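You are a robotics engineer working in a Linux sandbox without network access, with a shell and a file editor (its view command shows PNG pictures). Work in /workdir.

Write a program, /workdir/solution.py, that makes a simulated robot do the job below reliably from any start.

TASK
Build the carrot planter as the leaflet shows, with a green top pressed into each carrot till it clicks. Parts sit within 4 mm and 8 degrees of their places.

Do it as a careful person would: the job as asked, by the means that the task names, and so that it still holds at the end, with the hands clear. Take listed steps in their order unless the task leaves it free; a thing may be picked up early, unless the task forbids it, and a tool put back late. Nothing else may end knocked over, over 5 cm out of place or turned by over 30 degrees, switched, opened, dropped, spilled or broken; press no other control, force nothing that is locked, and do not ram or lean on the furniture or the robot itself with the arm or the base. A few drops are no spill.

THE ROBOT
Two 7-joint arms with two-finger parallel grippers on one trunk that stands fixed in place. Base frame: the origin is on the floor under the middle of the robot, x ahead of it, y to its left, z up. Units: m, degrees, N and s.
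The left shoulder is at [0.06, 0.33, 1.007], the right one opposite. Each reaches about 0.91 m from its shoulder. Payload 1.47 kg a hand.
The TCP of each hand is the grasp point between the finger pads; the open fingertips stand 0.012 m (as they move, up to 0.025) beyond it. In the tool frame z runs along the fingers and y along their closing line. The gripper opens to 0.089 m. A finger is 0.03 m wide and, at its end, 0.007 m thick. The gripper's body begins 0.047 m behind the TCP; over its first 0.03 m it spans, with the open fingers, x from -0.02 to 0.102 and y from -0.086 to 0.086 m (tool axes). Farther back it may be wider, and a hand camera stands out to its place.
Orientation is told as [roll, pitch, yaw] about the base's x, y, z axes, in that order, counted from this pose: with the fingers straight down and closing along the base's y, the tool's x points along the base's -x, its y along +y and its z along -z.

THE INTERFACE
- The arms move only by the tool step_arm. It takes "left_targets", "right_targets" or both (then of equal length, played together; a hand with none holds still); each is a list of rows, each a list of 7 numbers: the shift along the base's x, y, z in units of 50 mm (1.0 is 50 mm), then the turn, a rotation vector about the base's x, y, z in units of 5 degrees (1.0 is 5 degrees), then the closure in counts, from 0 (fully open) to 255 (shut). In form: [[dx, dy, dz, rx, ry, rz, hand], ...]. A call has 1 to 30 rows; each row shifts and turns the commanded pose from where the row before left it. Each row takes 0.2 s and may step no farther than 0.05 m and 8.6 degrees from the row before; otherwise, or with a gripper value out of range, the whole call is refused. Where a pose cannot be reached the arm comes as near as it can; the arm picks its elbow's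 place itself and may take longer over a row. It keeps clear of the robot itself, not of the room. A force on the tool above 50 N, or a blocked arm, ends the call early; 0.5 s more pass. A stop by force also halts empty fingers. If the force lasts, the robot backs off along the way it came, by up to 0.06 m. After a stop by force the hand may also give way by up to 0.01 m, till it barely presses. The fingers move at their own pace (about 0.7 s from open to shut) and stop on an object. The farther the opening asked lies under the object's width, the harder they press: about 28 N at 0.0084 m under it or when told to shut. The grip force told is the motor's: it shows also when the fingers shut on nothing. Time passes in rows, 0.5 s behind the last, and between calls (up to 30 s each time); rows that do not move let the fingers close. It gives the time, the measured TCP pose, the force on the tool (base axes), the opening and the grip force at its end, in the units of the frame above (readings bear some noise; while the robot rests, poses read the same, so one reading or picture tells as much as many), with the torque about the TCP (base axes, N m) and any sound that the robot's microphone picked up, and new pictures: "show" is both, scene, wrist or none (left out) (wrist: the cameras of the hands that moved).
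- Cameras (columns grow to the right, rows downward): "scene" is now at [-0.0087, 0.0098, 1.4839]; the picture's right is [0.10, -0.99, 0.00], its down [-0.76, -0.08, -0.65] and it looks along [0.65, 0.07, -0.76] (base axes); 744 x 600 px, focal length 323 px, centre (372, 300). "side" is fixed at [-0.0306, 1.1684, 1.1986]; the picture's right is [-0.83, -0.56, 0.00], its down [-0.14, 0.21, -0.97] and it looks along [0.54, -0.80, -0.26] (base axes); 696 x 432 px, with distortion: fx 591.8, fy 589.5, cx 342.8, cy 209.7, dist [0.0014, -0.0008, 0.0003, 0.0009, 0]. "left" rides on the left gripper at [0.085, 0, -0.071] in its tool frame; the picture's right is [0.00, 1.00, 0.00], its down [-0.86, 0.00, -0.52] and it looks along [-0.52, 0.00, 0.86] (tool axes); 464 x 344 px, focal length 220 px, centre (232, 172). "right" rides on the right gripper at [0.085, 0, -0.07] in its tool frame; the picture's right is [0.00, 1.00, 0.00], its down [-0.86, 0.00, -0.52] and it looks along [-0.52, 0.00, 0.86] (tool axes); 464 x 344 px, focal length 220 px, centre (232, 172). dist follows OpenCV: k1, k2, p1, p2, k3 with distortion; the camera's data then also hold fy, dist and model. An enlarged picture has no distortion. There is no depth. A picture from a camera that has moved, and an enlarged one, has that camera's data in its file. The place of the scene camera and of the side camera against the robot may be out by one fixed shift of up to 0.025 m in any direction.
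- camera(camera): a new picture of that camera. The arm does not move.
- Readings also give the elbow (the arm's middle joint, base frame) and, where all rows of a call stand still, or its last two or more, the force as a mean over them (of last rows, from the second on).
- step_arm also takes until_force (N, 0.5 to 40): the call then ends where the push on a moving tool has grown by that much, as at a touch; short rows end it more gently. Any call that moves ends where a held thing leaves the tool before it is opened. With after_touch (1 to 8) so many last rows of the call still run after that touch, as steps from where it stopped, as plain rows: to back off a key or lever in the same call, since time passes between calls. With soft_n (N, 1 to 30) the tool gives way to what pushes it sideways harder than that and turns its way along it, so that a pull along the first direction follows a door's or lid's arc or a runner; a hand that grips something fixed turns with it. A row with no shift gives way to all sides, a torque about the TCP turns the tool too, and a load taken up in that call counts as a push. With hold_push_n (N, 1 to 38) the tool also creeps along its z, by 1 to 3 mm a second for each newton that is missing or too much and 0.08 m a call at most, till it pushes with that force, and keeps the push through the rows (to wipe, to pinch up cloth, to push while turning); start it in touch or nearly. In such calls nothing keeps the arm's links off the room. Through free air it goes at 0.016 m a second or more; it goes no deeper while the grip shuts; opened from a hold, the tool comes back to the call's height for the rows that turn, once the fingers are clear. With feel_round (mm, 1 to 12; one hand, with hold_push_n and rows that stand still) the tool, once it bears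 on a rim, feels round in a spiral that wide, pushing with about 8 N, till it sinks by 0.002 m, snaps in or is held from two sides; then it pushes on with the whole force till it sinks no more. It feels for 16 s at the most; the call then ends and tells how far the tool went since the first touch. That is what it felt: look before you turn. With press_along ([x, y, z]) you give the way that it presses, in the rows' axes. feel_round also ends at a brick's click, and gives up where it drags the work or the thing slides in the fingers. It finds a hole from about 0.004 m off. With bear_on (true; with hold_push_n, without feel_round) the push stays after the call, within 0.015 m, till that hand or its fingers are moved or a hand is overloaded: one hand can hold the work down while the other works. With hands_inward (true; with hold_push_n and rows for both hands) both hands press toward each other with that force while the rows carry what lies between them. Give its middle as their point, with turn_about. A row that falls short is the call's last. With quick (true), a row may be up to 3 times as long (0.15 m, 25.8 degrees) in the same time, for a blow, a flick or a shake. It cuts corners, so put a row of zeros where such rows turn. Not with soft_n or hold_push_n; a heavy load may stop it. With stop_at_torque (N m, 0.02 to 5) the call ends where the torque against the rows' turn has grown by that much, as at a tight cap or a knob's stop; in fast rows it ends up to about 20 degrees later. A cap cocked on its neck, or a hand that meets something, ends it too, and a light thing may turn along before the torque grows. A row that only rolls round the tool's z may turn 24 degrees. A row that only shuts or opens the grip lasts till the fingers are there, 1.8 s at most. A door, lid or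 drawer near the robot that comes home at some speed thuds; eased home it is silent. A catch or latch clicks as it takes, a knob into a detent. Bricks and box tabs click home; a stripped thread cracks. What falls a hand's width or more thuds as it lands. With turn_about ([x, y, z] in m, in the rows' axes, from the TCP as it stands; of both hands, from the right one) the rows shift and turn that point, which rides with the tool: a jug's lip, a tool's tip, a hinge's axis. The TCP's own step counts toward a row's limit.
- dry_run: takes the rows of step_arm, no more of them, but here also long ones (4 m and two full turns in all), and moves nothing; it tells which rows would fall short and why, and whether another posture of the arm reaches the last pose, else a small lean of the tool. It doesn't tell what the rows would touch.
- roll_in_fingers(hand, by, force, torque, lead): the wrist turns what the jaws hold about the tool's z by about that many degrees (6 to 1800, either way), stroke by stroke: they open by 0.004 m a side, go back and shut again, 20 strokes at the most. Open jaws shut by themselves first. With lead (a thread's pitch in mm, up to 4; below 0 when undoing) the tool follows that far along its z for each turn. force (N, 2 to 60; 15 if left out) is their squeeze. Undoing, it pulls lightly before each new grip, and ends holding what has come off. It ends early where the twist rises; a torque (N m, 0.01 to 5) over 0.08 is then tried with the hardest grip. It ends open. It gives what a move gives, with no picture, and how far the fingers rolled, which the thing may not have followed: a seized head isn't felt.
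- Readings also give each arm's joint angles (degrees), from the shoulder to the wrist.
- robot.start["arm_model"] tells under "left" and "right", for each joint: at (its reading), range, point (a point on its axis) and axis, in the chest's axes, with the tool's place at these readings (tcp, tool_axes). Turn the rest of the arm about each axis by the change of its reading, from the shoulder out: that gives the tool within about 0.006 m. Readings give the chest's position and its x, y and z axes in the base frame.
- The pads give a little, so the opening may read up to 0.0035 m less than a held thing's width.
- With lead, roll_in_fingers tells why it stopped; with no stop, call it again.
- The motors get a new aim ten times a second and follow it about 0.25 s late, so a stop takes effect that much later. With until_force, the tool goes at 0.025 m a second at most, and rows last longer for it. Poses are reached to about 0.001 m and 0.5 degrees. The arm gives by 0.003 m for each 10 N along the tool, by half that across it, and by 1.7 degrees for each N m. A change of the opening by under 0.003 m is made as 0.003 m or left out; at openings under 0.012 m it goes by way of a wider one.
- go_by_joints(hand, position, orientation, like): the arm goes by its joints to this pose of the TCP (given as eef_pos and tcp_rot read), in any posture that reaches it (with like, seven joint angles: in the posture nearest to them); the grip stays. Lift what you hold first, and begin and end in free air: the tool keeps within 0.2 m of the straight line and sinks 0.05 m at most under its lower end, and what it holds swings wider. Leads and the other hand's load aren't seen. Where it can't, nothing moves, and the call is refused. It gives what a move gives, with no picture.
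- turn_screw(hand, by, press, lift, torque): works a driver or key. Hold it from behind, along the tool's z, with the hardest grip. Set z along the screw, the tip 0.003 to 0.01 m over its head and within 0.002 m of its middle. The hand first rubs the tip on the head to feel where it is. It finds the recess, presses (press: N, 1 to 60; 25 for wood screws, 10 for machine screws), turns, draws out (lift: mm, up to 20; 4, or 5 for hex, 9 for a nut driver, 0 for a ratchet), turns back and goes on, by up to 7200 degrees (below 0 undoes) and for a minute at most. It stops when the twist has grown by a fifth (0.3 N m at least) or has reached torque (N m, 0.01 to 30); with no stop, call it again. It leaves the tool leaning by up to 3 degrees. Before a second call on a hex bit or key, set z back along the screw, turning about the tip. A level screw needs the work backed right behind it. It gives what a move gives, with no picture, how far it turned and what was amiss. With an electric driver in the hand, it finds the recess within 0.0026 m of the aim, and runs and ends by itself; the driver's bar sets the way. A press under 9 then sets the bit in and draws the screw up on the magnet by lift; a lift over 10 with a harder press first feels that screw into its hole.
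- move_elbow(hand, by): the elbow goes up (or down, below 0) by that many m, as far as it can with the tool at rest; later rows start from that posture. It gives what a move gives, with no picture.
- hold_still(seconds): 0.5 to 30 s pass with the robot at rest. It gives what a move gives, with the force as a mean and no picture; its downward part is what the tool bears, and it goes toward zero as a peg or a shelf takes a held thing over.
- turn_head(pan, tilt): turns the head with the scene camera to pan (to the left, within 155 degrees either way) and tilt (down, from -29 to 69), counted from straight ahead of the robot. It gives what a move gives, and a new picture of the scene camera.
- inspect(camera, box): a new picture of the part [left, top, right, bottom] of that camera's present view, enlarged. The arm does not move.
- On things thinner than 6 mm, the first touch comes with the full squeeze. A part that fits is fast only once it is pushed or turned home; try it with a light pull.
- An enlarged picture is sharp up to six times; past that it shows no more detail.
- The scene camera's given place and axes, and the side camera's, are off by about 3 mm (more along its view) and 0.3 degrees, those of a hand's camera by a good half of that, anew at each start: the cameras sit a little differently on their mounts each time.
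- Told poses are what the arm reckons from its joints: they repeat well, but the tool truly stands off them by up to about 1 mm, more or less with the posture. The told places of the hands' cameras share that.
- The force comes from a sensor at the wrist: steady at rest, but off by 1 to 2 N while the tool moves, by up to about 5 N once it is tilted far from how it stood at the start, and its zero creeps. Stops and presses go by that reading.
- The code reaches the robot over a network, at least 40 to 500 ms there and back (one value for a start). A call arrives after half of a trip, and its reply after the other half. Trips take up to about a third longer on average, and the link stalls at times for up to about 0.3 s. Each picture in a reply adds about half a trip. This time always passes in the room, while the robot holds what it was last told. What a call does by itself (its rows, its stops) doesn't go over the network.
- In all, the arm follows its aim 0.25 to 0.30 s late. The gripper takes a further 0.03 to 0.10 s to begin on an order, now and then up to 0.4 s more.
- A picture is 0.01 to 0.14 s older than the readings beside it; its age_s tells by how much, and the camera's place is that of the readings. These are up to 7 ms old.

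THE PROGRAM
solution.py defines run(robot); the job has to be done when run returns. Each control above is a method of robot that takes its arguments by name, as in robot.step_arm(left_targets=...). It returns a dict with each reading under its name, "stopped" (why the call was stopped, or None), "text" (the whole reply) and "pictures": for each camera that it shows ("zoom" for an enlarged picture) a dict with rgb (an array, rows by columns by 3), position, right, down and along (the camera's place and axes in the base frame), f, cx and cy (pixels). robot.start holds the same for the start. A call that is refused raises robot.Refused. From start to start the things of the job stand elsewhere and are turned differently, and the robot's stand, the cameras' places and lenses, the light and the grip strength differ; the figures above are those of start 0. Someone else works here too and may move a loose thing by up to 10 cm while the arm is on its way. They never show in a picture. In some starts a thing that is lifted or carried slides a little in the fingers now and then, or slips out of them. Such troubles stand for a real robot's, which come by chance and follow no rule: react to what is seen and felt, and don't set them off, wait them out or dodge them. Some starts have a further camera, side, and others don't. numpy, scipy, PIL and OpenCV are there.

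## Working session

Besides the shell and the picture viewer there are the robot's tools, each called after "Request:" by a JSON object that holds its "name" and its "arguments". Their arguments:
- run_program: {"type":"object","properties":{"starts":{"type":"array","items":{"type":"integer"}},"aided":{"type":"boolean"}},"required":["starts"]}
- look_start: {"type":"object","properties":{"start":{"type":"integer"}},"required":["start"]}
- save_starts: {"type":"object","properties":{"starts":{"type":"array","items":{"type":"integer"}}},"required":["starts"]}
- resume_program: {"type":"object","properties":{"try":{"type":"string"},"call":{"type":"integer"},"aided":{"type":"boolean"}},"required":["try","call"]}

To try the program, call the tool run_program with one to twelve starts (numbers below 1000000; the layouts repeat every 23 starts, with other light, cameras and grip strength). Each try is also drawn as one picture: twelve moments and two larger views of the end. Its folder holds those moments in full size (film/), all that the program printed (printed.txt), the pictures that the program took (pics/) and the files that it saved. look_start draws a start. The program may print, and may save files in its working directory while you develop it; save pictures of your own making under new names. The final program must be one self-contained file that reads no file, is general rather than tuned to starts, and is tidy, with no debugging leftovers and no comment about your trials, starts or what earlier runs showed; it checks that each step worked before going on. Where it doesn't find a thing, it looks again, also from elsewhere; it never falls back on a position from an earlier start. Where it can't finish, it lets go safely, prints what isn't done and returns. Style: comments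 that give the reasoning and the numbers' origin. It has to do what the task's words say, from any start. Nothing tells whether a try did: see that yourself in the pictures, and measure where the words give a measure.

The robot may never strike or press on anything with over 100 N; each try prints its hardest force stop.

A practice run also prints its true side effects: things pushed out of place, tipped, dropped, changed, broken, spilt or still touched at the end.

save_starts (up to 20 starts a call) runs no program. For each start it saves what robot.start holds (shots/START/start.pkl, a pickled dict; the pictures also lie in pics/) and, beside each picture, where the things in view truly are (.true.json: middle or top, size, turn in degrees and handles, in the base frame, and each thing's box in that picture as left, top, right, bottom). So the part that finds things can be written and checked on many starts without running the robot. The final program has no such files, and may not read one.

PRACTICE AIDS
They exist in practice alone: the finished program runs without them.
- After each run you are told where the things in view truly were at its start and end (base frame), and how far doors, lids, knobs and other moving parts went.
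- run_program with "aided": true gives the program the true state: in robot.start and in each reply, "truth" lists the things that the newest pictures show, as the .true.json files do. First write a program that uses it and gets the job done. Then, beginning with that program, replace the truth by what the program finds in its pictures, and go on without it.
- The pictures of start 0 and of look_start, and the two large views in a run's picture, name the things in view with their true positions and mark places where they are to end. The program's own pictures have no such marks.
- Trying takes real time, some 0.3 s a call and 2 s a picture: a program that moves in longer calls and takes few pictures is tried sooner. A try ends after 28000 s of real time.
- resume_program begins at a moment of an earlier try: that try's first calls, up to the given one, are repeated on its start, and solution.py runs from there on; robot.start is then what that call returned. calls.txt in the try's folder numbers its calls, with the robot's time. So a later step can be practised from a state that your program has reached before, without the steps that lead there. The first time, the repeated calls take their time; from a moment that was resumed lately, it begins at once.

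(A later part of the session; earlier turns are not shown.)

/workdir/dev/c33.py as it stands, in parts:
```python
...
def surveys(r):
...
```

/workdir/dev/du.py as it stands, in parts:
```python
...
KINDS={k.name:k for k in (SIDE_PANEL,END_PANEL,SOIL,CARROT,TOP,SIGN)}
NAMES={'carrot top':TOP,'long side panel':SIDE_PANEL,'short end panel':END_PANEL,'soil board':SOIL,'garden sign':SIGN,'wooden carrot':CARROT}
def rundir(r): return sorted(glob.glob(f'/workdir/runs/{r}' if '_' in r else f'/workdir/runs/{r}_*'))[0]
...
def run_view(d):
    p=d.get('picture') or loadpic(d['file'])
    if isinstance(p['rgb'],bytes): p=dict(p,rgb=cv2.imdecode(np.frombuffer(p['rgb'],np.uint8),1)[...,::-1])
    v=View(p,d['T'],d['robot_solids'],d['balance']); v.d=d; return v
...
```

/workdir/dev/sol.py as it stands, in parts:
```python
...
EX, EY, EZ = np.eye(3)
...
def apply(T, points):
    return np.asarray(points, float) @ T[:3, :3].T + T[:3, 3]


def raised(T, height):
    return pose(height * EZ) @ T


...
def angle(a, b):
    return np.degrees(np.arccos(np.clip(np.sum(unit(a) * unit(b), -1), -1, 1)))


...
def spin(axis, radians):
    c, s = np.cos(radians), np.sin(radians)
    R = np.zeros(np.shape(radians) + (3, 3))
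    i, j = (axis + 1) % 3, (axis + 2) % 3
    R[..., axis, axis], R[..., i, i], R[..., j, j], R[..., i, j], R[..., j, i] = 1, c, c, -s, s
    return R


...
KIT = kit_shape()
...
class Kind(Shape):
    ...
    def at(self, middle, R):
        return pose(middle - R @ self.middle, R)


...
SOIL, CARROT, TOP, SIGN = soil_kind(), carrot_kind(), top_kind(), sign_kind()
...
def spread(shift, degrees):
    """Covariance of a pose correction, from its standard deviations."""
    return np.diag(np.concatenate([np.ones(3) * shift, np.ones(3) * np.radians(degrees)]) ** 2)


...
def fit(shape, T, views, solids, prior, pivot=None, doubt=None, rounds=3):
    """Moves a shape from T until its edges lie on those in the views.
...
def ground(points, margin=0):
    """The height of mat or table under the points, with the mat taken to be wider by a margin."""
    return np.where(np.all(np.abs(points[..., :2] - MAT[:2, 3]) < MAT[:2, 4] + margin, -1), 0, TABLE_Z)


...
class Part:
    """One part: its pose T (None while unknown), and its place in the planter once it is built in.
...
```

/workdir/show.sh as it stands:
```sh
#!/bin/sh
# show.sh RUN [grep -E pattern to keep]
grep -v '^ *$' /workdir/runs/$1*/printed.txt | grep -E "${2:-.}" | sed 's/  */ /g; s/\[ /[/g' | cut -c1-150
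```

```bash
cd /workdir/dev && cat c37.py; cat drv_common.py; cat d2.py; ls ../runs
```

```text
# regression: first stock-taking of recorded runs
from c33 import *
for r in sys.argv[1:]:
    L,S=surveys(r); ds=S[0]; V=[run_view(d) for d in ds]; t=time.time()
    parts=[Part(kind, pose(SLOTS[kind][i]) if kind in SLOTS else None) for kind, places in PLACES.items() for i in range(len(places))]
    out=[]
    for p in sorted(parts,key=lambda p:p.T is None):
        p.T=search(p.kind,V,[q.solids for q in parts if q is not p and q.T is not None],[] if p.T is None else [p.T]); P=truths(L,ds,p.kind)
        out.append(p.kind.name[:2]+(' NONE' if p.T is None else f"{np.linalg.norm(P-p.middle,axis=1).min():.1f}"))
    print(r,*out,f"{time.time()-t:.0f}s",flush=True)


# ---- development driver
import pickle, time, traceback
np.set_printoptions(precision=2, suppress=True, linewidth=200)
LOG = []; LAST = [None]
_call = Rig.call
def call(self, control, **kw):
    t = time.time()
    try: r = _call(self, control, **kw)
    except Setback as e:
        if "no way" not in str(e): print("REFUSED", len(LOG) + 1, e)
        LOG.append((control, kw, {}, 0))
        raise
    for p in (r.get("pictures") or {}).values(): LAST[0] = p
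    LOG.append((control, kw, {k: v for k, v in r.items() if k != "pictures"}, time.time() - t))
    if r.get("stopped") and "as much as was asked" not in r["stopped"]: print("STOP", len(LOG), control, r["stopped"])
    known = ("t:", "left", "right", "chest", "head pan", "stops so", "stopped", "hardest")
    extra = [l for l in r["text"].split("\n") if not l.startswith(known)] if "left_eef_pos" in r else []
    if extra: print("   TEXT", len(LOG), extra)
    return r
Rig.call = call
VIEWS = []
_photo = Rig.photograph
def photograph(self, camera, *a, **k):
    v = _photo(self, camera, *a, **k)
    v.number = len(LOG)
    VIEWS.append(dict(n=len(LOG), camera=camera, T=v.T, picture=dict(LAST[0], rgb=cv2.imencode(".jpg", np.asarray(LAST[0]["rgb"], np.uint8)[..., ::-1], [cv2.IMWRITE_JPEG_QUALITY, 96, cv2.IMWRITE_JPEG_SAMPLING_FACTOR, cv2.IMWRITE_JPEG_SAMPLING_FACTOR_444])[1].tobytes()), robot_solids=v.cover, balance=self.calibration.balance(camera), base=self.calibration.base.copy(), mounts=dict(self.calibration.mounts),
                      parts=[(p.kind.name, p.T) for p in self.parts], tools={h: self.tool(h) for h in HANDS}))
    return v
Rig.photograph = photograph
def save():
    pickle.dump((LOG, VIEWS), open("log.pkl", "wb"))
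    pickle.dump(STATES, open("states.pkl", "wb"))
    print("calls", len(LOG), "real in calls", round(sum(l[3] for l in LOG)), "cpu", round(time.process_time()))
RIG = [None]
NAMES = {'carrot top': TOP, 'long side panel': SIDE_PANEL, 'short end panel': END_PANEL, 'soil board': SOIL, 'garden sign': SIGN, 'wooden carrot': CARROT}
def say(*a): print(f"  [{len(LOG)}]", *[round(float(x), 2) if isinstance(x, float) else x for x in a])
def true_of(kind, T):
    best = None
    for l in LOG[::-1][:3]:
        th = l[2].get("truth") or []
        for t in (th["things"] if isinstance(th, dict) else th):
            if NAMES.get(t["name"]) is kind:
                d = apply(T, kind.middle) - apply(RIG[0].calibration.base, 1000 * np.array(t["centre"]))
                if best is None or np.linalg.norm(d) < np.linalg.norm(best[0]): best = d, t.get("tilt")
    return best if best and np.linalg.norm(best[0]) < 40 else ""
def note(what, part, T, share):
    say(what, part.kind.name, T[:3, 3].round(1), f"tilt {angle(T[:3, 2], EZ):.1f} share {share:.2f} moved", (T[:3, 3] - part.T[:3, 3]).round(1), Rotation.from_matrix(T[:3, :3] @ part.T[:3, :3].T).as_rotvec(degrees=True).round(1), "err", *true_of(part.kind, T))
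def desc(m):
    if isinstance(m, Shove): return f"SHOVE {m.part.kind.name} {m.part.middle.round()} by {m.stroke.round()} t{angle(m.start[:3,2],-EZ):.0f} turn {difference(m.goal,m.part.T)[1]:.0f} c{m.cost:.0f}"
    pk = m.part.T @ m.turn @ m.grasp; pt = m.goal @ m.grasp; pad = apply(inv(m.grasp), m.pinch.spot)
    return "ASIDE " * (m.place is None) + f"{m.part.kind.name} {m.part.middle.round()} {m.hand[0]} w{m.pinch.width:.0f} d{fingertip(m.pinch.width)-pad[2]:.1f} o{pad[0]:.0f} tilt {angle(pk[:3,2],-EZ):.0f}>{angle(pt[:3,2],-EZ):.0f} az{np.degrees(np.arctan2(pt[1,2],pt[0,2])):.0f} slide {m.slide:.0f} cost {m.cost:.1f}"
STATES = {}
KINDS = {k.name: k for k in NAMES.values()}
def snapshot(rig):
    import copy
    STATES[len(LOG)] = copy.deepcopy(dict(cal=vars(rig.calibration), parts=[dict(vars(p), kind=p.kind.name) for p in rig.parts], room=rig.room, aims=rig.aims, closure=rig.closure,
        held={h: (rig.parts.index(p), s) for h, (p, s) in rig.held.items()}))
    STATES["lenses"] = rig.lenses
    if len(LOG) > LIMIT and not rig.held: raise RuntimeError("limit")
def restore(robot, run, n):
    S = pickle.load(open(f"/workdir/runs/{run}/states.pkl", "rb")); s = S[n]
    parts = []
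    for d in s["parts"]:
        parts.append(Part(KINDS[d["kind"]], None)); vars(parts[-1]).update(dict(d, kind=KINDS[d["kind"]]))
    for p in parts:
        if p.place is not None: p.place = min(PLACES[p.kind], key=lambda T: difference(T, p.place)[0])
    robot.start["pictures"] = S["lenses"]
    if "left_eef_pos" not in robot.start: robot.start.update({k: v for k, v in robot.hold_still(seconds=0.5).items() if k != "pictures"}); n += 1
    rig = RIG[0] = Rig(robot, parts)
    vars(rig.calibration).update(s["cal"]); rig.aims, rig.closure = s["aims"], s["closure"]
    rig.room = s["room"] if "room" in s else np.concatenate([ROOM, placed(pickle.load(open("/workdir/dev/leaflets.pkl", "rb"))[2], LEAFLET)])
    rig.held = {h: (parts[i], seat) for h, (i, seat) in s["held"].items()}
    LOG.extend([("old", {}, {}, 0)] * n)
    return rig
def stocked(part, found):
    if found is None or part.T is not None and difference(found, part.T)[0] > 4: say("stock", part.kind.name, part.T is not None and part.middle.round(), found is not None and apply(found, part.kind.middle).round())
def announce(rig, move): print(len(LOG), desc(move), rig.readings["t"])
_aim = Rig.aim_camera
def aim_camera(self, *a):
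    ok = _aim(self, *a)
    if not ok: say("observer", False)
    return ok
Rig.aim_camera = aim_camera
_run = run
_init = Rig.__init__
def init(self, *a): _init(self, *a); RIG[0] = self
Rig.__init__ = init
def run(robot):
    try:
        if RESUME:
            rig = restore(robot, *RESUME); AFTER(rig); build(rig); print("END", len(open_places(rig)))
        else: _run(robot)
    except Exception: print(traceback.format_exc()[-900:])
    finally:
        save()
        print(" " * 1990)
def AFTER(rig):
    for p in rig.parts:
        if p.kind is SIGN: p.T = None
    rig.aims = {h: rig.told(h) for h in HANDS}; rig.closure["right"] = 255
UNSURE = False
LIMIT = 1500
RESUME = None

_stock = take_stock; STOCKS = [0]
def take_stock(*a):
    STOCKS[0] += 1
    if STOCKS[0] > 7: raise RuntimeError("limit")
    _stock(*a)
002_start0
003_start0
004_start7
005_start7
007_start2
007_start9
008_start12
008_start31
008_start33
008_start47
008_start5
008_start52
008_start57
008_start69
008_start7
008_start72
008_start96
009_start2
010_start2
011_start2
012_start2
013_start2
014_start2
015_start2
016_start2
017_start2
018_start2
019_start2
020_start2
021_start7
022_start5
022_start9
023_start5
023_start9
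024_start9
025_start0
025_start1
025_start4
026_start26
026_start29
026_start30
026_start31
026_start33
026_start35
027_start23
027_start24
027_start25
027_start27
027_start28
027_start32
027_start34
028_start47
028_start48
028_start55
```

```bash
cd /workdir/dev && cat > c50.py <<'E'
# flat hypothesis for tops on recorded surveys
from c33 import *
def bedded(T):
    flat = TOP.at(apply(T, TOP.middle), spin(2, np.arctan2(T[1, 2], T[0, 2])) @ TOP.rests[0])
    points = apply(flat, TOP.corners)
    return raised(flat, np.max(ground(points) - points[:, 2]))
def tr(L,ds):
    P=[]
    for d in ds:
        th=L[d['n']-1][2].get('truth') or []
        for t in (th['things'] if isinstance(th,dict) else th):
            if NAMES.get(t['name']) is TOP: P.append([*apply(ds[-1]['base'],1000*np.array(t['centre'])),t.get('tilt') or 0])
    return np.array(P)
for r in sys.argv[1:]:
    L,S=surveys(r); ds=S[0]; V=[run_view(d) for d in ds]; P=tr(L,ds)
    St=pickle.load(open(rundir(r)+'/states.pkl','rb')); n=min(k for k in St if k!='lenses'); parts=[Part(KINDS[d['kind']],d['T']) for d in St[n]['parts']]
    print(r)
    for p in parts:
        if p.kind is not TOP or p.T is None: continue
        solids=np.concatenate([KIT.solids]+[q.solids for q in parts if q is not p and q.T is not None])
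        s0=fit(TOP,p.T,V,solids,spread((6,6,3),10),doubt=spread(1,1))[2]
        F,_,s1=fit(TOP,bedded(p.T),V,solids,spread((3,3,0.2),(0.3,0.3,5)))
        i=np.linalg.norm(P[:,:3]-p.middle,axis=1).argmin()
        print(f"   true tilt {P[i,3]:.0f} z {P[i,2]:.1f} | free tilt {angle(p.T[:3,2],EZ):.1f} roll {np.degrees(np.arcsin(p.T[2,1])):.1f} s {s0:.2f} e {(p.middle-P[i,:3]).round(1)} | flat {angle(F[:3,2],EZ):.1f} s {s1:.2f} e {(apply(F,TOP.middle)-P[i,:3]).round(1)}",flush=True)
E
python c50.py 028_start47 028_start48 028_start55 027_start23 027_start27 027_start28 027_start34 026_start26 026_start29 026_start30 026_start31 026_start33 026_start35
```

```text
028_start47
   true tilt 80 z 2.8 | free tilt 79.2 roll -14.7 s 0.90 e [-0.8  0.3 -0.2] | flat 93.0 s 0.34 e [-7.5  0.7  2.7]
   true tilt 93 z 6.8 | free tilt 97.0 roll -6.1 s 0.81 e [-0.8 -0.8  0.7] | flat 93.0 s 0.79 e [-0.8 -0.3 -0.7]
   true tilt 93 z 6.8 | free tilt 90.6 roll -0.1 s 0.67 e [-0.6  0.8 -1.4] | flat 93.0 s 0.68 e [-1.1  0.7 -0.8]
   true tilt 93 z 6.8 | free tilt 92.8 roll -1.3 s 0.80 e [-0.7  0.  -1.3] | flat 93.0 s 0.83 e [-1.   0.2 -0.8]
   true tilt 81 z 2.8 | free tilt 80.4 roll 3.5 s 0.62 e [-2.1  0.5 -0.8] | flat 93.0 s 0.41 e [-3.4  2.2  2.7]
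028_start48
   true tilt 93 z 5.5 | free tilt 92.4 roll -1.3 s 0.83 e [-0.4 -0.1  0.5] | flat 93.0 s 0.83 e [-0.5 -0.1  0.6]
   true tilt 93 z -2.5 | free tilt 93.0 roll 3.5 s 0.93 e [ 0.1 -0.2  0.6] | flat 93.0 s 0.92 e [ 0.2 -0.2  0.6]
   true tilt 82 z 1.5 | free tilt 81.3 roll 3.5 s 0.84 e [-0.2 -0.3  0. ] | flat 93.0 s 0.52 e [-3.2 -1.6  4. ]
   true tilt 93 z 5.5 | free tilt 91.5 roll -1.8 s 0.79 e [ 0.4 -0.6 -0.4] | flat 93.0 s 0.73 e [-0.3 -0.6  0.5]
   true tilt 93 z 5.6 | free tilt 93.2 roll -2.1 s 0.81 e [-0.1 -0.3 -0.1] | flat 93.1 s 0.81 e [-0.5 -0.1  0.4]
028_start55
   true tilt 101 z 3.6 | free tilt 101.7 roll 16.1 s 0.86 e [-0.1 -0.5  0.1] | flat 93.0 s 0.53 e [1.  1.2 2.5]
   true tilt 93 z 6.6 | free tilt 93.9 roll -2.8 s 0.69 e [-0.8 -0.5 -0.1] | flat 93.0 s 0.73 e [-0.4 -0.7 -0.4]
   true tilt 0 z 32.6 | free tilt 0.7 roll -0.1 s 0.96 e [ 0.   0.  -0.4] | flat 93.0 s 0.08 e [  0.3   1.8 -26.5]
   true tilt 93 z 6.6 | free tilt 92.8 roll -4.4 s 0.77 e [-0.8  0.2  0.2] | flat 93.0 s 0.73 e [-0.7  0.  -0.5]
   true tilt 0 z 32.6 | free tilt 0.3 roll -0.3 s 0.82 e [-0.4 -0.4 -0.2] | flat 93.0 s 0.00 e [ -0.4  -0.4 -26.5]
027_start23
   true tilt 95 z 5.3 | free tilt 95.6 roll 11.9 s 0.81 e [-0.9 -0.9  0.3] | flat 93.1 s 0.57 e [-2.1 -0.7  0.8]
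   true tilt 93 z 6.3 | free tilt 92.1 roll -3.0 s 0.78 e [-0.7 -0.3 -0.2] | flat 93.0 s 0.79 e [-0.7 -0.4 -0.2]
   true tilt 93 z 6.3 | free tilt 91.7 roll -1.2 s 0.85 e [ 0.4 -1.2 -0.8] | flat 93.0 s 0.82 e [-0.  -0.9 -0.2]
   true tilt 93 z 6.3 | free tilt 94.4 roll -1.6 s 0.73 e [-2.5  0.1  1.1] | flat 93.0 s 0.71 e [-1.  -0.3 -0.1]
   true tilt 93 z 6.2 | free tilt 92.4 roll -0.8 s 0.86 e [-0.3 -0.5 -0.8] | flat 93.0 s 0.82 e [-0.9 -0.4 -0.2]
027_start27
   true tilt 93 z 6.7 | free tilt 96.2 roll 15.0 s 0.78 e [ 0.8 -1.8  0. ] | flat 93.0 s 0.77 e [ 0.4 -0.6 -0.6]
   true tilt 93 z 6.7 | free tilt 92.1 roll -1.1 s 0.89 e [-0.1  0.6 -1.3] | flat 93.0 s 0.88 e [-0.4  0.7 -0.7]
   true tilt 93 z 6.7 | free tilt 91.6 roll -1.0 s 0.76 e [-0.2  0.2 -0.9] | flat 93.0 s 0.75 e [-0.3  0.3 -0.6]
   true tilt 93 z 6.7 | free tilt 91.3 roll -1.8 s 0.63 e [-0.6  0.6 -0.8] | flat 93.0 s 0.67 e [-0.6  0.6 -0.6]
   true tilt 80 z 2.7 | free tilt 78.4 roll -30.4 s 0.89 e [ 0.1  0.6 -0.5] | flat 93.0 s 0.30 e [-2.8  0.9  2.8]
027_start28
   true tilt 93 z 7.2 | free tilt 92.2 roll -4.3 s 0.75 e [-0.5  0.3 -0.9] | flat 93.0 s 0.75 e [-0.6  0.2 -1.1]
   true tilt 93 z 7.3 | free tilt 93.1 roll -3.7 s 0.80 e [ 0.2  0.1 -0.7] | flat 93.0 s 0.81 e [ 0.2 -0.1 -1.1]
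   true tilt 90 z 5.2 | free tilt 88.2 roll -1.5 s 0.87 e [ 0.1  0.2 -1.1] | flat 92.9 s 0.78 e [-0.5  0.2  0.3]
   true tilt 93 z 7.3 | free tilt 93.4 roll -0.7 s 0.79 e [-0.1  1.  -0.6] | flat 93.0 s 0.72 e [ 0.1  0.8 -1.1]
   true tilt 103 z 4.2 | free tilt 104.2 roll -10.3 s 0.93 e [ 0.2 -0.2 -1.6] | flat 93.0 s 0.51 e [-0.4 -1.7  1.9]
027_start34
   true tilt 93 z -0.9 | free tilt 94.4 roll 3.3 s 0.83 e [ 1.2  0.3 -1.4] | flat 93.1 s 0.84 e [ 1.   0.2 -1.1]
   true tilt 93 z 7.2 | free tilt 92.7 roll -3.6 s 0.82 e [ 0.   0.2 -1.4] | flat 93.0 s 0.79 e [-0.1  0.1 -1.2]
   true tilt 93 z -0.9 | free tilt 93.0 roll 3.1 s 0.76 e [ 1.6 -0.  -1.7] | flat 93.0 s 0.73 e [ 1.2  0.1 -1.1]
   true tilt 93 z 7.2 | free tilt 84.6 roll 13.4 s 0.73 e [-1.1  1.1  2.5] | flat 93.0 s 0.83 e [-0.1  0.4 -1.1]
   true tilt 90 z 2.1 | free tilt 89.8 roll -21.0 s 0.55 e [ 0.  -0.5 -0.6] | flat 93.0 s 0.24 e [-3.6 -0.3  2.9]
026_start26
   true tilt 92 z 2.4 | free tilt 92.1 roll 19.7 s 0.84 e [-0.3 -0.5 -1. ] | flat 93.0 s 0.32 e [-0.9 -0.2  2.6]
   true tilt 93 z 7.5 | free tilt 92.1 roll -1.4 s 0.78 e [-0.   0.1 -1.3] | flat 93.0 s 0.78 e [ 0.   0.1 -1.4]
   true tilt 93 z 7.5 | free tilt 93.0 roll -3.2 s 0.70 e [-0.1 -0.2 -1. ] | flat 93.0 s 0.67 e [-0.2 -0.3 -1.4]
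   true tilt 93 z 7.5 | free tilt 93.0 roll -1.5 s 0.78 e [-0.7  0.5 -0.7] | flat 93.0 s 0.71 e [-0.4  0.2 -1.3]
   true tilt 90 z 5.5 | free tilt 89.4 roll -2.8 s 0.84 e [ 0.6 -0.5 -1.1] | flat 93.0 s 0.75 e [-0.3 -0.2  0. ]
026_start29
   true tilt 98 z 0.1 | free tilt 98.7 roll 2.1 s 0.96 e [ 0.5 -0.2  0.2] | flat 93.1 s 0.75 e [-1.4  0.7  1.7]
   true tilt 93 z 6.1 | free tilt 92.7 roll -3.1 s 0.84 e [ 0.3 -0.6 -0.2] | flat 93.0 s 0.84 e [ 0.1 -0.6 -0. ]
   true tilt 93 z 6.1 | free tilt 92.8 roll -3.6 s 0.82 e [ 0.3 -0.4 -0. ] | flat 93.0 s 0.77 e [ 0.2 -0.6 -0. ]
   true tilt 93 z 6.1 | free tilt 94.6 roll -3.3 s 0.76 e [-0.1  0.4  0.8] | flat 93.0 s 0.71 e [0.3 0.4 0. ]
   true tilt 0 z 32.1 | free tilt 0.8 roll 0.2 s 0.94 e [0.3 0.1 0.2] | flat 93.0 s 0.02 e [  0.7   1.7 -26. ]
026_start30
   true tilt 93 z 6.8 | free tilt 91.9 roll 0.2 s 0.78 e [-0.5 -0.5 -0.3] | flat 93.0 s 0.79 e [-0.3 -0.5 -0.6]
   true tilt 93 z -1.3 | free tilt 95.0 roll 2.5 s 0.93 e [-0.3 -0.5 -0.4] | flat 93.0 s 0.92 e [ 0.  -0.6 -0.6]
   true tilt 93 z 6.8 | free tilt 91.7 roll -1.5 s 0.86 e [ 0.1 -0.3 -1.1] | flat 93.0 s 0.83 e [ 0.  -0.2 -0.7]
   true tilt 93 z 6.8 | free tilt 94.4 roll 3.6 s 0.77 e [ 0.3 -0.6 -0.6] | flat 93.0 s 0.79 e [ 0.1 -0.5 -0.7]
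   true tilt 93 z 6.7 | free tilt 93.8 roll -5.8 s 0.84 e [-0.4 -1.  -0.5] | flat 93.0 s 0.76 e [-0.6 -1.  -0.7]
026_start31
   true tilt 93 z 6.2 | free tilt 94.4 roll -2.1 s 0.84 e [-0.5 -0.2 -0.2] | flat 93.0 s 0.84 e [-0.5 -0.1 -0.2]
   true tilt 93 z 6.2 | free tilt 92.8 roll -3.0 s 0.77 e [ 0.4 -0.6 -0.5] | flat 93.0 s 0.77 e [ 0.2 -0.6 -0.2]
   true tilt 93 z 6.2 | free tilt 94.0 roll -1.5 s 0.82 e [-0.6 -0.2  0.7] | flat 93.0 s 0.80 e [-0.3 -0.7 -0.1]
   true tilt 93 z -1.8 | free tilt 93.3 roll 0.3 s 0.92 e [-0.  -0.4  0.5] | flat 93.0 s 0.90 e [ 0.3 -0.5 -0.1]
   true tilt 97 z 4.2 | free tilt 95.5 roll -3.6 s 0.74 e [-0.  -0.1 -0.2] | flat 93.0 s 0.61 e [-0.5  0.3  1.8]
026_start33
   true tilt 93 z 6.2 | free tilt 92.2 roll -3.3 s 0.86 e [-0.  -0.3 -0.1] | flat 93.0 s 0.87 e [-0.1 -0.5 -0.2]
   true tilt 93 z 1.2 | free tilt 94.0 roll 17.9 s 0.87 e [-0.3 -0.8  0.3] | flat 93.0 s 0.43 e [-0.4 -0.6  3.8]
   true tilt 93 z 6.3 | free tilt 92.2 roll -0.9 s 0.78 e [-0.1  0.4 -0.3] | flat 93.0 s 0.78 e [-0.1  0.4 -0.2]
   true tilt 93 z 6.2 | free tilt 93.9 roll -4.7 s 0.75 e [-1.  -0.4  0.5] | flat 93.0 s 0.72 e [-1.  -0.5 -0.1]
   true tilt 85 z 1.2 | free tilt 85.4 roll -26.8 s 0.95 e [-0.6 -0.1  0.5] | flat 93.0 s 0.40 e [-1.4  0.   4.1]
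026_start35
   true tilt 93 z 7.3 | free tilt 93.0 roll -0.9 s 0.82 e [ 0.2 -0.1 -1. ] | flat 93.0 s 0.83 e [ 0.3 -0.2 -1.1]
   true tilt 93 z 7.3 | free tilt 92.7 roll -1.2 s 0.85 e [ 0.7  0.3 -1.2] | flat 93.0 s 0.85 e [ 0.7  0.2 -1.2]
   true tilt 93 z 7.3 | free tilt 93.8 roll -3.7 s 0.83 e [ 0.2 -0.4 -0.7] | flat 93.0 s 0.78 e [ 0.5 -0.6 -1.1]
   true tilt 93 z -0.7 | free tilt 94.1 roll -3.3 s 0.89 e [ 0.8 -0.8 -1.7] | flat 93.0 s 0.88 e [ 0.5 -0.7 -1.2]
   true tilt 0 z 33.3 | free tilt 1.0 roll 0.4 s 0.88 e [-0.5 -0.1 -0. ] | flat 93.0 s 0.00 e [ -0.4   0.  -27.2]
```

```bash
cd /workdir && cat src/50_rig.py
```

```text
# ----------------------------------------------------------------------------------------------------------
# Moving and looking
# ----------------------------------------------------------------------------------------------------------

class Setback(Exception):
    """Something went wrong that a fresh look and another try may mend."""


class Refusal(Setback):
    """The robot has refused a call, and nothing has moved."""


class Part:
    """One part: its pose T (None while unknown), and its place in the planter once it is built in.

    A `doubtful` pose only says where to look first.
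    """

    def __init__(self, kind, T):
        self.kind, self.T, self.place = kind, T, None
        self.tries, self.clicked, self.doubtful = 0, False, True

    @property
    def solids(self):
        return placed(self.T, self.kind.solids)

    @property
    def middle(self):
        return apply(self.T, self.kind.middle)


class Rig:
    """The robot among the parts. All poses that go in and out are in the kit's frame."""

    def __init__(self, robot, parts):
        self.robot, self.readings, self.parts = robot, robot.start, parts
        self.calibration, self.room = Calibration(), ROOM
        # What the hands were last told, in the base frame: rows count from there and not from where they are.
        self.aims, self.closure = {hand: self.told(hand) for hand in HANDS}, dict.fromkeys(HANDS, 0)
        # For a hand that holds a part: the part, and its pose in the tool's frame.
        self.held = {}
        self.snapped, self.lenses = False, dict(robot.start["pictures"])

    def call(self, control, **arguments):
        try:
            reply = getattr(self.robot, control)(**arguments)
        except self.robot.Refused as refusal:
            raise Refusal(f"{control} was refused: {refusal}") from None
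        if "left_eef_pos" in reply:
            self.readings = reply
            self.snapped |= any(sound in reply["text"].partition("heard:")[2] for sound in ("snap", "click"))
            for hand, (part, seat) in self.held.items():
                part.T = self.tool(hand) @ seat
                if self.opening(hand) < EMPTY or "left the tool" in (reply["stopped"] or ""):
                    self.held, self.aims, part.T = {}, {side: self.told(side) for side in HANDS}, None
                    raise Setback(f"the {part.kind.name} has left the fingers")
        return reply

    def told(self, hand):
        R = Rotation.from_euler("xyz", self.readings[hand + "_tcp_rot"], degrees=True).as_matrix() @ FINGERS_DOWN
        return pose(1000 * np.array(self.readings[hand + "_eef_pos"]), R)

    def tool(self, hand):
        return self.calibration.base @ self.told(hand)

    def aim(self, hand):
        return self.calibration.base @ self.aims[hand]

    def joints(self, hand):
        return np.array(self.readings[hand + "_joint angles"], float)

    def opening(self, hand):
        return 1000 * self.readings[hand + "_opening"]

    def force(self, hand):
        return self.calibration.base[:3, :3] @ self.readings[hand + "_ft_force"]

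    def frames(self, hand, joints):
        return self.calibration.base @ link_frames(hand, joints)

    def body(self, hand, joints=None):
        """The solids of an arm with its hand, as it stands or at the given joint angles."""
        frames = self.frames(hand, self.joints(hand) if joints is None else joints)
        return np.concatenate([arm_solids(hand, frames), placed(self.calibration.base, COLUMN[hand]),
                               placed(self.tool(hand) if joints is None else frames[4],
                                      hand_solids(self.opening(hand)))])

    def occupant(self, place):
        return next((part for part in self.parts if part.place is place), None)

    def others(self, *left_out):
        return [part.solids for part in self.parts if part.T is not None and part not in left_out]

    def scenery(self, *left_out):
        """All solids but the arms and the given parts."""
        return np.concatenate([KIT.solids, self.room, placed(self.calibration.base, TRUNK), *self.others(*left_out)])

    def clearance(self, hand, joints, obstacles, carried=None):
        """How far the arm, and the solids that it carries, stay from the obstacles and from the arm itself."""
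        frames = self.frames(hand, joints)
        links = arm_solids(hand, frames)
        column = np.broadcast_to(placed(self.calibration.base, COLUMN[hand]), links[:, :1].shape)
        inner = placed(inv(frames[4]), np.concatenate([column, links[:, :7]], 1))
        least = np.minimum(gaps(links, obstacles, 50) - 10, gaps(inner, hand_solids(60), 40))
        if carried is not None:
            least = np.minimum(least, gaps(placed(frames[4], carried), obstacles, 30))
        return least

    def posture(self, hand, way, obstacles, near):
        """The cheapest joint angles for a row of tool poses that are to be passed in straight lines, and the cost."""
        chain, cost = [], 0.0
        for T in way:
            family = postures(hand, inv(self.calibration.base) @ T)
            if not len(family):
                return None, np.inf
            if chain:
                jumps = np.linalg.norm(chain[-1][:, None] - family, axis=2)
                cost = cost + np.where(jumps.min(1) > 60, np.inf, (jumps.min(1) / 30) ** 2)
                chain.append(family[jumps.argmin(1)])
            else:
                chain.append(evenly(family, 50))
        chain = np.array(chain)
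        spare = np.minimum(chain - JOINT_LOW, JOINT_HIGH - chain).min(0)
        clear = self.clearance(hand, chain.reshape(-1, 7), obstacles).reshape(len(way), -1).min(0)
        cost += 3 * np.sum(ramp(spare, 22, 0) ** 2, 1) + np.where(clear < 5, np.inf, 4 * ramp(clear, 35, 5))
        cost += np.linalg.norm(chain[0] - near, axis=1) / 120
        # A high elbow stays off the table, and one on its own side out of the scene camera's view.
        _, outward, up = ((link_frames(hand, chain[0])[1][:, :3, 3] - SHOULDER[hand]) * np.sign(SHOULDER[hand])).T
        cost += 2 * ramp(up, 150, -100) + 2 * ramp(outward, -50, -220)
        # To bend the wrist backward, the arm has to pass close by a singular posture.
        cost += 2 * ramp(chain[0, :, 5], 25, 5)
        return chain[:, cost.argmin()], cost.min()

    def route(self, hand, goal):
        """Joint angles to pass on the way to the goal: the shortest free path through ever more random stops."""
        part, seat = self.held.get(hand, (None, None))
        obstacles = np.concatenate([self.scenery(part), self.body(OTHER[hand])])
        carried = np.concatenate([hand_solids(self.opening(hand))] + ([placed(seat, part.kind.solids)] if part else []))
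        middle = np.append(apply(seat, part.kind.middle) if part else np.zeros(3), 1)
        ends = np.array([self.joints(hand), goal])
        at_ends, tools = self.clearance(hand, ends, obstacles, carried), self.frames(hand, ends)[4]
        if at_ends[1] < 1:
            return None

        def free(joints):
            # The ends may be tight; away from them the margin grows.
            margin = np.min(at_ends - 2 + 0.5 * np.abs(joints[:, None] - ends).max(2), 1).clip(max=berth)
            # A part is carried low and well clear of the table's edge, so that it comes to no harm if it should slip.
            x, y, z, _ = (self.frames(hand, np.vstack([ends, joints]))[4] @ middle).T
            low = ((x > min(10 * berth - 350, x[:2].min() - 12)) & (np.abs(y) < 600) & (z < z[:2].max() + 110))[2:]
            return (self.clearance(hand, joints, obstacles, carried) >= margin) & (low | (part is None))

        def stop(scatter):
            share = np.clip(RANDOM.uniform(-0.2, 1.2), 0, 1)
            joints = ends[0] + share * (ends[1] - ends[0]) + RANDOM.normal(0, scatter, 7)
            T = self.frames(hand, joints)[4]
            T[:3, 3] = (tools[0] + share * (tools[1] - tools[0]))[:3, 3] + RANDOM.normal(0, 2 * scatter, 3)
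            family = postures(hand, inv(self.calibration.base) @ raised(T, RANDOM.uniform(0, 100 + 2 * scatter)))
            return family[np.argsort(np.linalg.norm(family - joints, axis=1))[:1]]

        # The berth that is given to things and to the table's edge is wide at first, and shrinks if need be.
        stops, passable = ends, {}
        for berth, scatter in itertools.product((22, 17, 12), (3, 10, 20, 35, 50, 70)):
            lengths = np.linalg.norm(stops[:, None] - stops, axis=2)
            lengths += 25 + lengths ** 2 / 500
            while len(passable) < 8 * len(stops):
                for (i, j), verdict in passable.items():
                    lengths[i, j] = lengths[j, i] = lengths[i, j] * verdict
                previous, path = dijkstra(lengths, indices=1, return_predecessors=True)[1], [0]
                while previous[path[-1]] >= 0:
                    path.append(previous[path[-1]])
                if len(path) == 1:
                    break
                for i, j in itertools.pairwise(path):
                    if (i, j) not in passable:
                        line = np.linspace(stops[i], stops[j], int(np.abs(stops[i] - stops[j]).max() / 2) + 3)
                        passable[i, j] = free(line[2::6]).all() and free(line).all()
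                    if not passable[i, j]:
                        break
                else:
                    return stops[path[1:]]
            more = np.vstack([ends] + [stop(scatter) for _ in range(40)])
            stops = np.vstack([stops, more[2:][free(more)[2:]]])
        return None

    def swing(self, hand, goal):
        """Goes straight in the joints.

        go_by_joints refuses a stretch that bulges, sinks or tilts its load too much, or else takes a detour that
        is blind to the room. So the way is cut up until each stretch is well within those limits.
        """
        start = self.joints(hand)
        tools = link_frames(hand, np.linspace(start, goal, 9))[4]
        points, reply = tools[:, :3, 3], None
        turn = sum(difference(A, B)[1] for A, B in itertools.pairwise(tools))
        if (max(turn, *np.abs(goal - start)) < 85 and points[:, 2].min() > points[::8, 2].min() - 35
                and np.linalg.norm(points - np.linspace(points[0], points[-1], 9), axis=1).max() < 150):
            euler = Rotation.from_matrix(tools[-1, :3, :3] @ FINGERS_DOWN).as_euler("xyz", degrees=True)
            try:
                reply = self.call("go_by_joints", hand=hand, position=(points[-1] / 1000).tolist(),
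                                  orientation=euler.tolist(), like=goal.tolist())
            except Refusal:
                if np.abs(goal - start).max() < 8:
                    raise
        if reply is None:
            self.swing(hand, start + RANDOM.uniform(0.4, 0.6) * (goal - start))
            self.swing(hand, goal)
        elif reply["stopped"]:
            self.aims[hand] = self.told(hand)
            raise Setback(f"the {hand} arm was stopped: {reply['stopped']}")
        else:
            self.aims[hand] = tools[-1]

    def follow(self, hand, goal):
        """Goes to the joint angles through free air, if there is a way."""
        path = self.route(hand, goal) if np.abs(goal - self.joints(hand)).max() > 0.3 else []
        for joints in [] if path is None else path:
            self.swing(hand, joints)
        return path is not None

    def travel(self, hand, goal):
        """The same, with the other arm making way if it has to."""
        if not (self.follow(hand, goal) or self.rest(OTHER[hand]) and self.follow(hand, goal)):
            raise Setback(f"the {hand} arm finds no free way")

    def rest(self, hand):
        """Folds an arm up over its shoulder, out of the other's way and of the scene camera's view."""
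        if np.abs(self.joints(hand)[:6] - REST).max() < 8:
            return True
        rolls = sorted((-90, 0, 90), key=lambda roll: abs(roll - self.joints(hand)[6]))
        return any(self.follow(hand, np.append(REST, roll)) for roll in rolls)

    def make_room(self, hand, chain):
        """Takes the other arm away if it stands near any of the postures that this one is about to take."""
        if self.clearance(hand, chain, self.body(OTHER[hand]), hand_solids(FULL_OPENING)).min() < 29:
            self.rest(OTHER[hand])

    def glide(self, hand, T, pace=20.0, **options):
        """Moves the tool straight to T, by `pace` in each row of 0.2 s. Tells whether it got there unstopped."""
        start, end = self.aims[hand], inv(self.calibration.base) @ T
        shift = end[:3, 3] - start[:3, 3]
        turn = Rotation.from_matrix(end[:3, :3] @ start[:3, :3].T).as_rotvec(degrees=True)
        count = min(30, int(max(np.linalg.norm(shift) / pace, np.linalg.norm(turn) / min(pace, 6))) + 1)
        # The robot rounds each row to 0.1 mm, which must not add up.
        steps = np.diff(np.round(np.linspace(0, shift, count + 1), 1), axis=0)
        rows = [[*(step / 50).tolist(), *(turn / count / 5).tolist(), self.closure[hand]] for step in steps]
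        stopped = self.call("step_arm", **{hand + "_targets": rows}, **options)["stopped"]
        if stopped:
            share = np.clip((self.told(hand) - start)[:3, 3] @ shift / (shift @ shift + 1e-6), 0, 1)
            end = pose(start[:3, 3] + share * shift, self.told(hand)[:3, :3] if turn @ turn > 1 else end[:3, :3])
        self.aims[hand] = end
        return not stopped

    def lower(self, hand, by, pace, **options):
        return self.glide(hand, raised(self.aim(hand), -by), pace, **options)

    def trim(self, hand, T, points):
        """Brings some points of the tool's frame right over or under the spots that the pose T gives them.

        The arm only moves in steps of 1 mm and half a degree, but a mix of both moves the points finer.
        """
        now, goal, aim = self.told(hand), inv(self.calibration.base) @ T, self.aims[hand]
        turns = Rotation.from_rotvec(list(itertools.product((0, -0.5, 0.5, -1, 1), repeat=3)), degrees=True)
        misses = apply(goal, points) - now[:3, 3] - points @ now[:3, :3].T @ turns.inv().as_matrix()
        shifts = np.round(misses.mean(1))
        slants = np.degrees((turns * Rotation.from_matrix(now[:3, :3] @ goal[:3, :3].T)).magnitude())
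        costs = np.linalg.norm((misses - shifts[:, None]) * (1, 1, 0.3), axis=2).max(1) + 0.15 * slants
        best = costs.argmin()
        if shifts[0, :2].any() or costs[0] > costs[best] + 0.15:
            aim = pose(aim[:3, 3] + shifts[best], turns[best].as_matrix() @ aim[:3, :3])
            self.glide(hand, self.calibration.base @ aim)

    def jaws(self, hand, opening):
        self.closure[hand] = int(round(255 * np.clip(1 - opening / FULL_OPENING, 0, 1)))
        self.call("step_arm", **{hand + "_targets": [[0] * 6 + [self.closure[hand]]]})

    def view(self, camera, picture):
        return View(picture, self.calibration.camera_pose(camera, picture),
                    np.concatenate([self.room, *map(self.body, HANDS)]), self.calibration.balance(camera))

    def outlook(self, camera):
        """A view from where the camera is now, good for its geometry only: the picture in it is an old one."""
        view = self.view(camera, self.lenses[camera])
        if camera in HANDS:
            view.T = self.tool(camera) @ CAMERA_ON_HAND @ self.calibration.mounts[camera]
        return view

    def photograph(self, camera, points=None, learn=False):
        """A new view, registered on the kit; enlarged about the points, if any are given."""
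        if points is None:
            picture = self.call("camera", camera=camera)["pictures"][camera]
        else:
            outlook = self.outlook(camera)
            pixels, scale = outlook.project(points)
            # Some of the surroundings come along, for their edges tell where the camera is.
            margin = 35 * np.median(scale)
            low, high = np.clip([pixels.min(0) - margin, pixels.max(0) + margin], 0, outlook.size)
            half = outlook.size / 2 * max(1 / 6, *((high - low) / outlook.size))
            centre = np.clip((low + high) / 2, half, outlook.size - half)
            corners = np.round([*(centre - half), *(centre + half)]).astype(int).tolist()
            picture = self.call("inspect", camera=camera, box=corners)["pictures"]["zoom"]
        view = self.view(camera, picture)
        self.calibration.register(camera, view, self.scenery(), learn)
        return view

    def aim_camera(self, hand, points, distance, dislike, left_out=()):
        """Brings a hand's camera to where it sees the points, from a direction with little `dislike`."""
        turns = grid(np.arange(0, 360, 12), np.arange(5, 76, 10)).reshape(-1, 2)
        R = rot(EZ, turns[:, 0]) @ rot(EY, turns[:, 1])
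        target, outward, scenery = points.mean(0), R[:, :, 2], self.scenery(*left_out)
        obstacles = np.concatenate([scenery, self.body(OTHER[hand])])
        blocked = np.mean([first_hit(point, outward, obstacles) < distance for point in points], 0)
        # The points are to show above the picture's middle, since the fingers cover its lower part.
        R = R[:, None] @ rot(EZ, np.arange(0, 360, 30)) @ rot(EX, 180 - 12)
        tools = (pose(target + distance * outward[:, None], R) @ inv(CAMERA_ON_HAND)).reshape(-1, 4, 4)
        costs = np.repeat(dislike(outward) + 12 * blocked, R.shape[1]) + RANDOM.random(len(tools))
        costs += 20 * ramp(stretch(hand, inv(self.calibration.base) @ tools), 560, 660) + 20 * (tools[:, 2, 2] > 0.2)
        # Arms that have to cross seldom find a way.
        apart = (tools - self.tool(OTHER[hand]))[:, 1] @ (0, 0, -150, 1) * np.sign(SHOULDER[hand][1])
        costs += 6 * ramp(apart, 100, -50)
        obstacles, order = np.concatenate([self.scenery(), self.body(OTHER[hand])]), np.argsort(costs)[:500]
        order = order[gaps(placed(tools[order], hand_solids(FULL_OPENING)), obstacles, 40) > 35]
        options = []
        for i in order[:30]:
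            chain, cost = self.posture(hand, [tools[i]], obstacles, self.joints(hand))
            if cost < np.inf:
                options.append((cost + costs[i], chain[0]))
        for _ in range(3):
            if not options:
                break
            joints = min(options, key=lambda option: option[0])[1]
            if self.follow(hand, joints):
                return True
            options = [option for option in options if np.linalg.norm(option[1] - joints) > 50]
        return False
```

```bash
cd /workdir && ./show.sh 028_start48 "soil|ENTER|Setback|down" | head -90 | cut -c1-170
```

```text
 [55] ENTER True [0. 0.] -3.65 0.1
 [57] down 0.65 0.0 [-0.1 0.4 0.6]
 [87] ENTER True [0. 0.] -4.17 -0.0
 [89] down 0.63 0.0 [0.2 -0.1 0.4]
 [119] ENTER True [0. 0.] -4.94 -0.1
 [121] down 28.76 28.57 [0.2 0.3 -0.1]
 [148] ENTER True [0. 0.] -4.72 -0.0
 [150] down 25.78 25.71 [-0.2 0.2 0.1]
154 soil board [-202. -0. 16.] l w58 d8.0 o0 tilt 0>0 az61 slide 0 cost 3.2 270.1
 [160] seen 2v 75/93 soil board [-202.2 0. 12.2] tilt 0.3 share 1.00 moved [-0.1 0.1 -0.1] [-0. -0.1 -0. ] err [-0.57 0.42 0.63] 0
 [172] in hand 3v 1 soil board [-0.5 19.7 117.9] tilt 179.6 share 0.92 moved [-0. -0.1 0.2] [-0.1 0.1 -0.1] err [-0.25 -0.29 0.44] 0
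 [176] in hand 3v 1 soil board [0.2 20. 93. ] tilt 179.9 share 0.91 moved [0.1 0.2 -0.2] [-0. 0. -0.] err [-0.52 0.05 0.52] 0
 [177] ENTER False [0. 0.] -0.73 0.4
 [182] in hand 3v 1 soil board [0.1 20. 93.5] tilt 179.8 share 0.91 moved [0.3 -0.1 0.1] [0. 0. 0.] err [0.35 0.07 1.04] 0
 [183] ENTER False [0. 0.] -1.6 0.3
 [188] in hand 3v 1 soil board [1.2 19.9 93.3] tilt 179.8 share 0.90 moved [-0.3 -0.1 0. ] [0. 0. 0.] err [-0.51 0. 0.86] 0
 [189] ENTER False [1.2 0. ] 0.12 1.0
 [194] in hand 3v 1 soil board [-1. 19.9 92.8] tilt 179.8 share 0.91 moved [0.2 0.1 -0.1] [-0. -0. -0.1] err [0.29 -0.15 0.36] 0
 [195] ENTER False [-1.2 0. ] -0.09 1.1
 [200] in hand 3v 1 soil board [0.4 20.8 92.8] tilt 179.8 share 0.90 moved [0. 0. 0.2] [-0. -0. 0.1] err [-0.37 -0.08 0.33] 0
 [201] ENTER False [0.6 1. ] -0.42 1.4
 [206] in hand 3v 1 soil board [-1. 19.2 93.1] tilt 179.9 share 0.91 moved [-0. -0.3 -0.2] [0.1 -0. -0. ] err [0.29 0.15 0.65] 0
 [208] ENTER False [-0.6 -1. ] 0.01 1.6
 [213] in hand 3v 1 soil board [-0.8 21. 93. ] tilt 179.7 share 0.92 moved [-0.3 0.1 -0.1] [-0.1 0. -0. ] err [-0.59 0.04 0.58] 1
 [214] ENTER False [-0.6 1. ] -0.06 0.9
 [219] in hand 3v 1 soil board [0.5 18.6 93.1] tilt 179.8 share 0.90 moved [0.2 0.3 0.2] [0. 0.1 -0. ] err [-0.22 -0.29 0.63] 1
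 [220] ENTER False [0.6 -1. ] 0.29 0.9
 [225] in hand 3v 1 soil board [1.8 20.9 93. ] tilt 179.8 share 0.91 moved [-0. -0.3 0.4] [-0. 0. 0.] err [0.01 -0.02 0.55] 1
 [226] ENTER False [1.9 1.1] 0.61 1.0
 [231] in hand 3v 1 soil board [0. 21.8 92.2] tilt 179.8 share 0.90 moved [-0.1 0.3 -0.6] [-0. -0. 0.] err [0.18 -0.19 0.71] 1
 [232] ENTER False [0. 2.2] -0.74 1.6
 [237] in hand 3v 1 soil board [-1.7 21.2 93.2] tilt 179.7 share 0.91 moved [0.2 0.1 0.8] [0.1 0. -0. ] err [-0.45 0.17 0.72] 1
 [238] ENTER False [-1.9 1.1] 0.88 1.1
 [243] in hand 3v 1 soil board [-1.8 19.1 92. ] tilt 179.8 share 0.91 moved [-0.3 -0.1 -0.4] [-0. -0. 0.] err [-0.52 0.11 0.58] 1
 [244] ENTER False [-1.9 -1.1] 0.33 0.9
 [249] in hand 3v 1 soil board [0.1 17.6 93. ] tilt 179.8 share 0.91 moved [0.1 0.1 -0.1] [-0. 0. 0.] err [-0.57 -0.3 0.57] 1
 [250] ENTER False [-0. -2.2] 0.23 0.8
 [255] in hand 3v 1 soil board [1.8 18.6 93. ] tilt 179.8 share 0.91 moved [0.1 -0.5 -0.1] [-0. 0. -0.] err [0.1 -0.31 0.51] 0
 [256] ENTER False [1.9 -1.1] 0.27 1.1
Setback: the soil board doesn't go in
295 soil board [-202. 1. 16.] l w58 d8.0 o0 tilt 10>10 az-90 slide 0 cost 8.3 441.6
 [300] seen 2v 82/98 soil board [-202.4 0.6 20.1] tilt 179.7 share 1.00 moved [-0.2 -0. 0.1] [0. 0.2 0. ] err [0.23 0.01 0.29] 0
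 [314] in hand 3v 1 soil board [0.1 19.8 110.2] tilt 0.1 share 0.91 moved [-0.2 -0.1 0.3] [0. 0.3 -0.1] err [0.36 -0.08 0.52] 0
 [318] in hand 3v 1 soil board [0. 20.3 84.8] tilt 0.3 share 0.92 moved [0.4 0.2 -0. ] [-0. 0.1 -0. ] err [0.34 0.43 0.07] 0
 [319] ENTER True [0. 0.] -4.8 0.1
 [321] down 0.4 0.0 [-0.5 0. 0.4]
 [326] seen 3v 33/116 soil board [0.3 19.9 70.1] tilt 0.5 share 0.92 moved [0.3 -0.1 0.1] [0. 0.5 -0.2] err [-0.36 0.16 0.39] 0
 [355] ENTER True [0. 0.] -3.77 0.1
 [357] down -0.22 0.0 [-0.8 0.5 2.5]
 [384] ENTER True [0. 0.] -4.88 -0.1
 [386] down 2.82 2.4 [0.2 0.3 -1.2]
 [412] ENTER True [0. 0.] -4.58 -0.0
 [414] down 2.32 2.4 [0.6 0.5 -0.9]
 [443] ENTER True [0. 0.] -3.49 0.1
 [445] down 0.63 0.0 [0.9 0.9 -1.3]
 [474] ENTER True [0. 0.] -4.58 0.1
 [476] down 9.34 9.6 [0.7 0.5 -1.4]
 [525] ENTER True [0. 0.] -5.39 -0.1
 [526] down 1.65 0.0 [0.3 1.9 -1.1]
 [595] ENTER True [0. 0.] -4.81 -0.1
 [596] down 2.02 0.0 [1. 1.2 -1.4]
Setback: the top sits too awry in the fingers
 [721] ENTER True [0. 0.] -4.96 -0.2
 [722] down 1.81 0.0 [-0.5 -1. 1.2]
 [798] ENTER True [0. 0.] -4.59 0.0
 [799] down 1.71 0.0 [1. 1.4 -2. ]
 [893] ENTER True [0. 0.] -4.82 0.0
 [894] down 1.59 0.0 [1.1 1.1 -1.9]
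 [948] ENTER True [0. 0.] -4.36 0.2
 [950] down -0.06 0.0 [-0.8 2.1 1.1]
```

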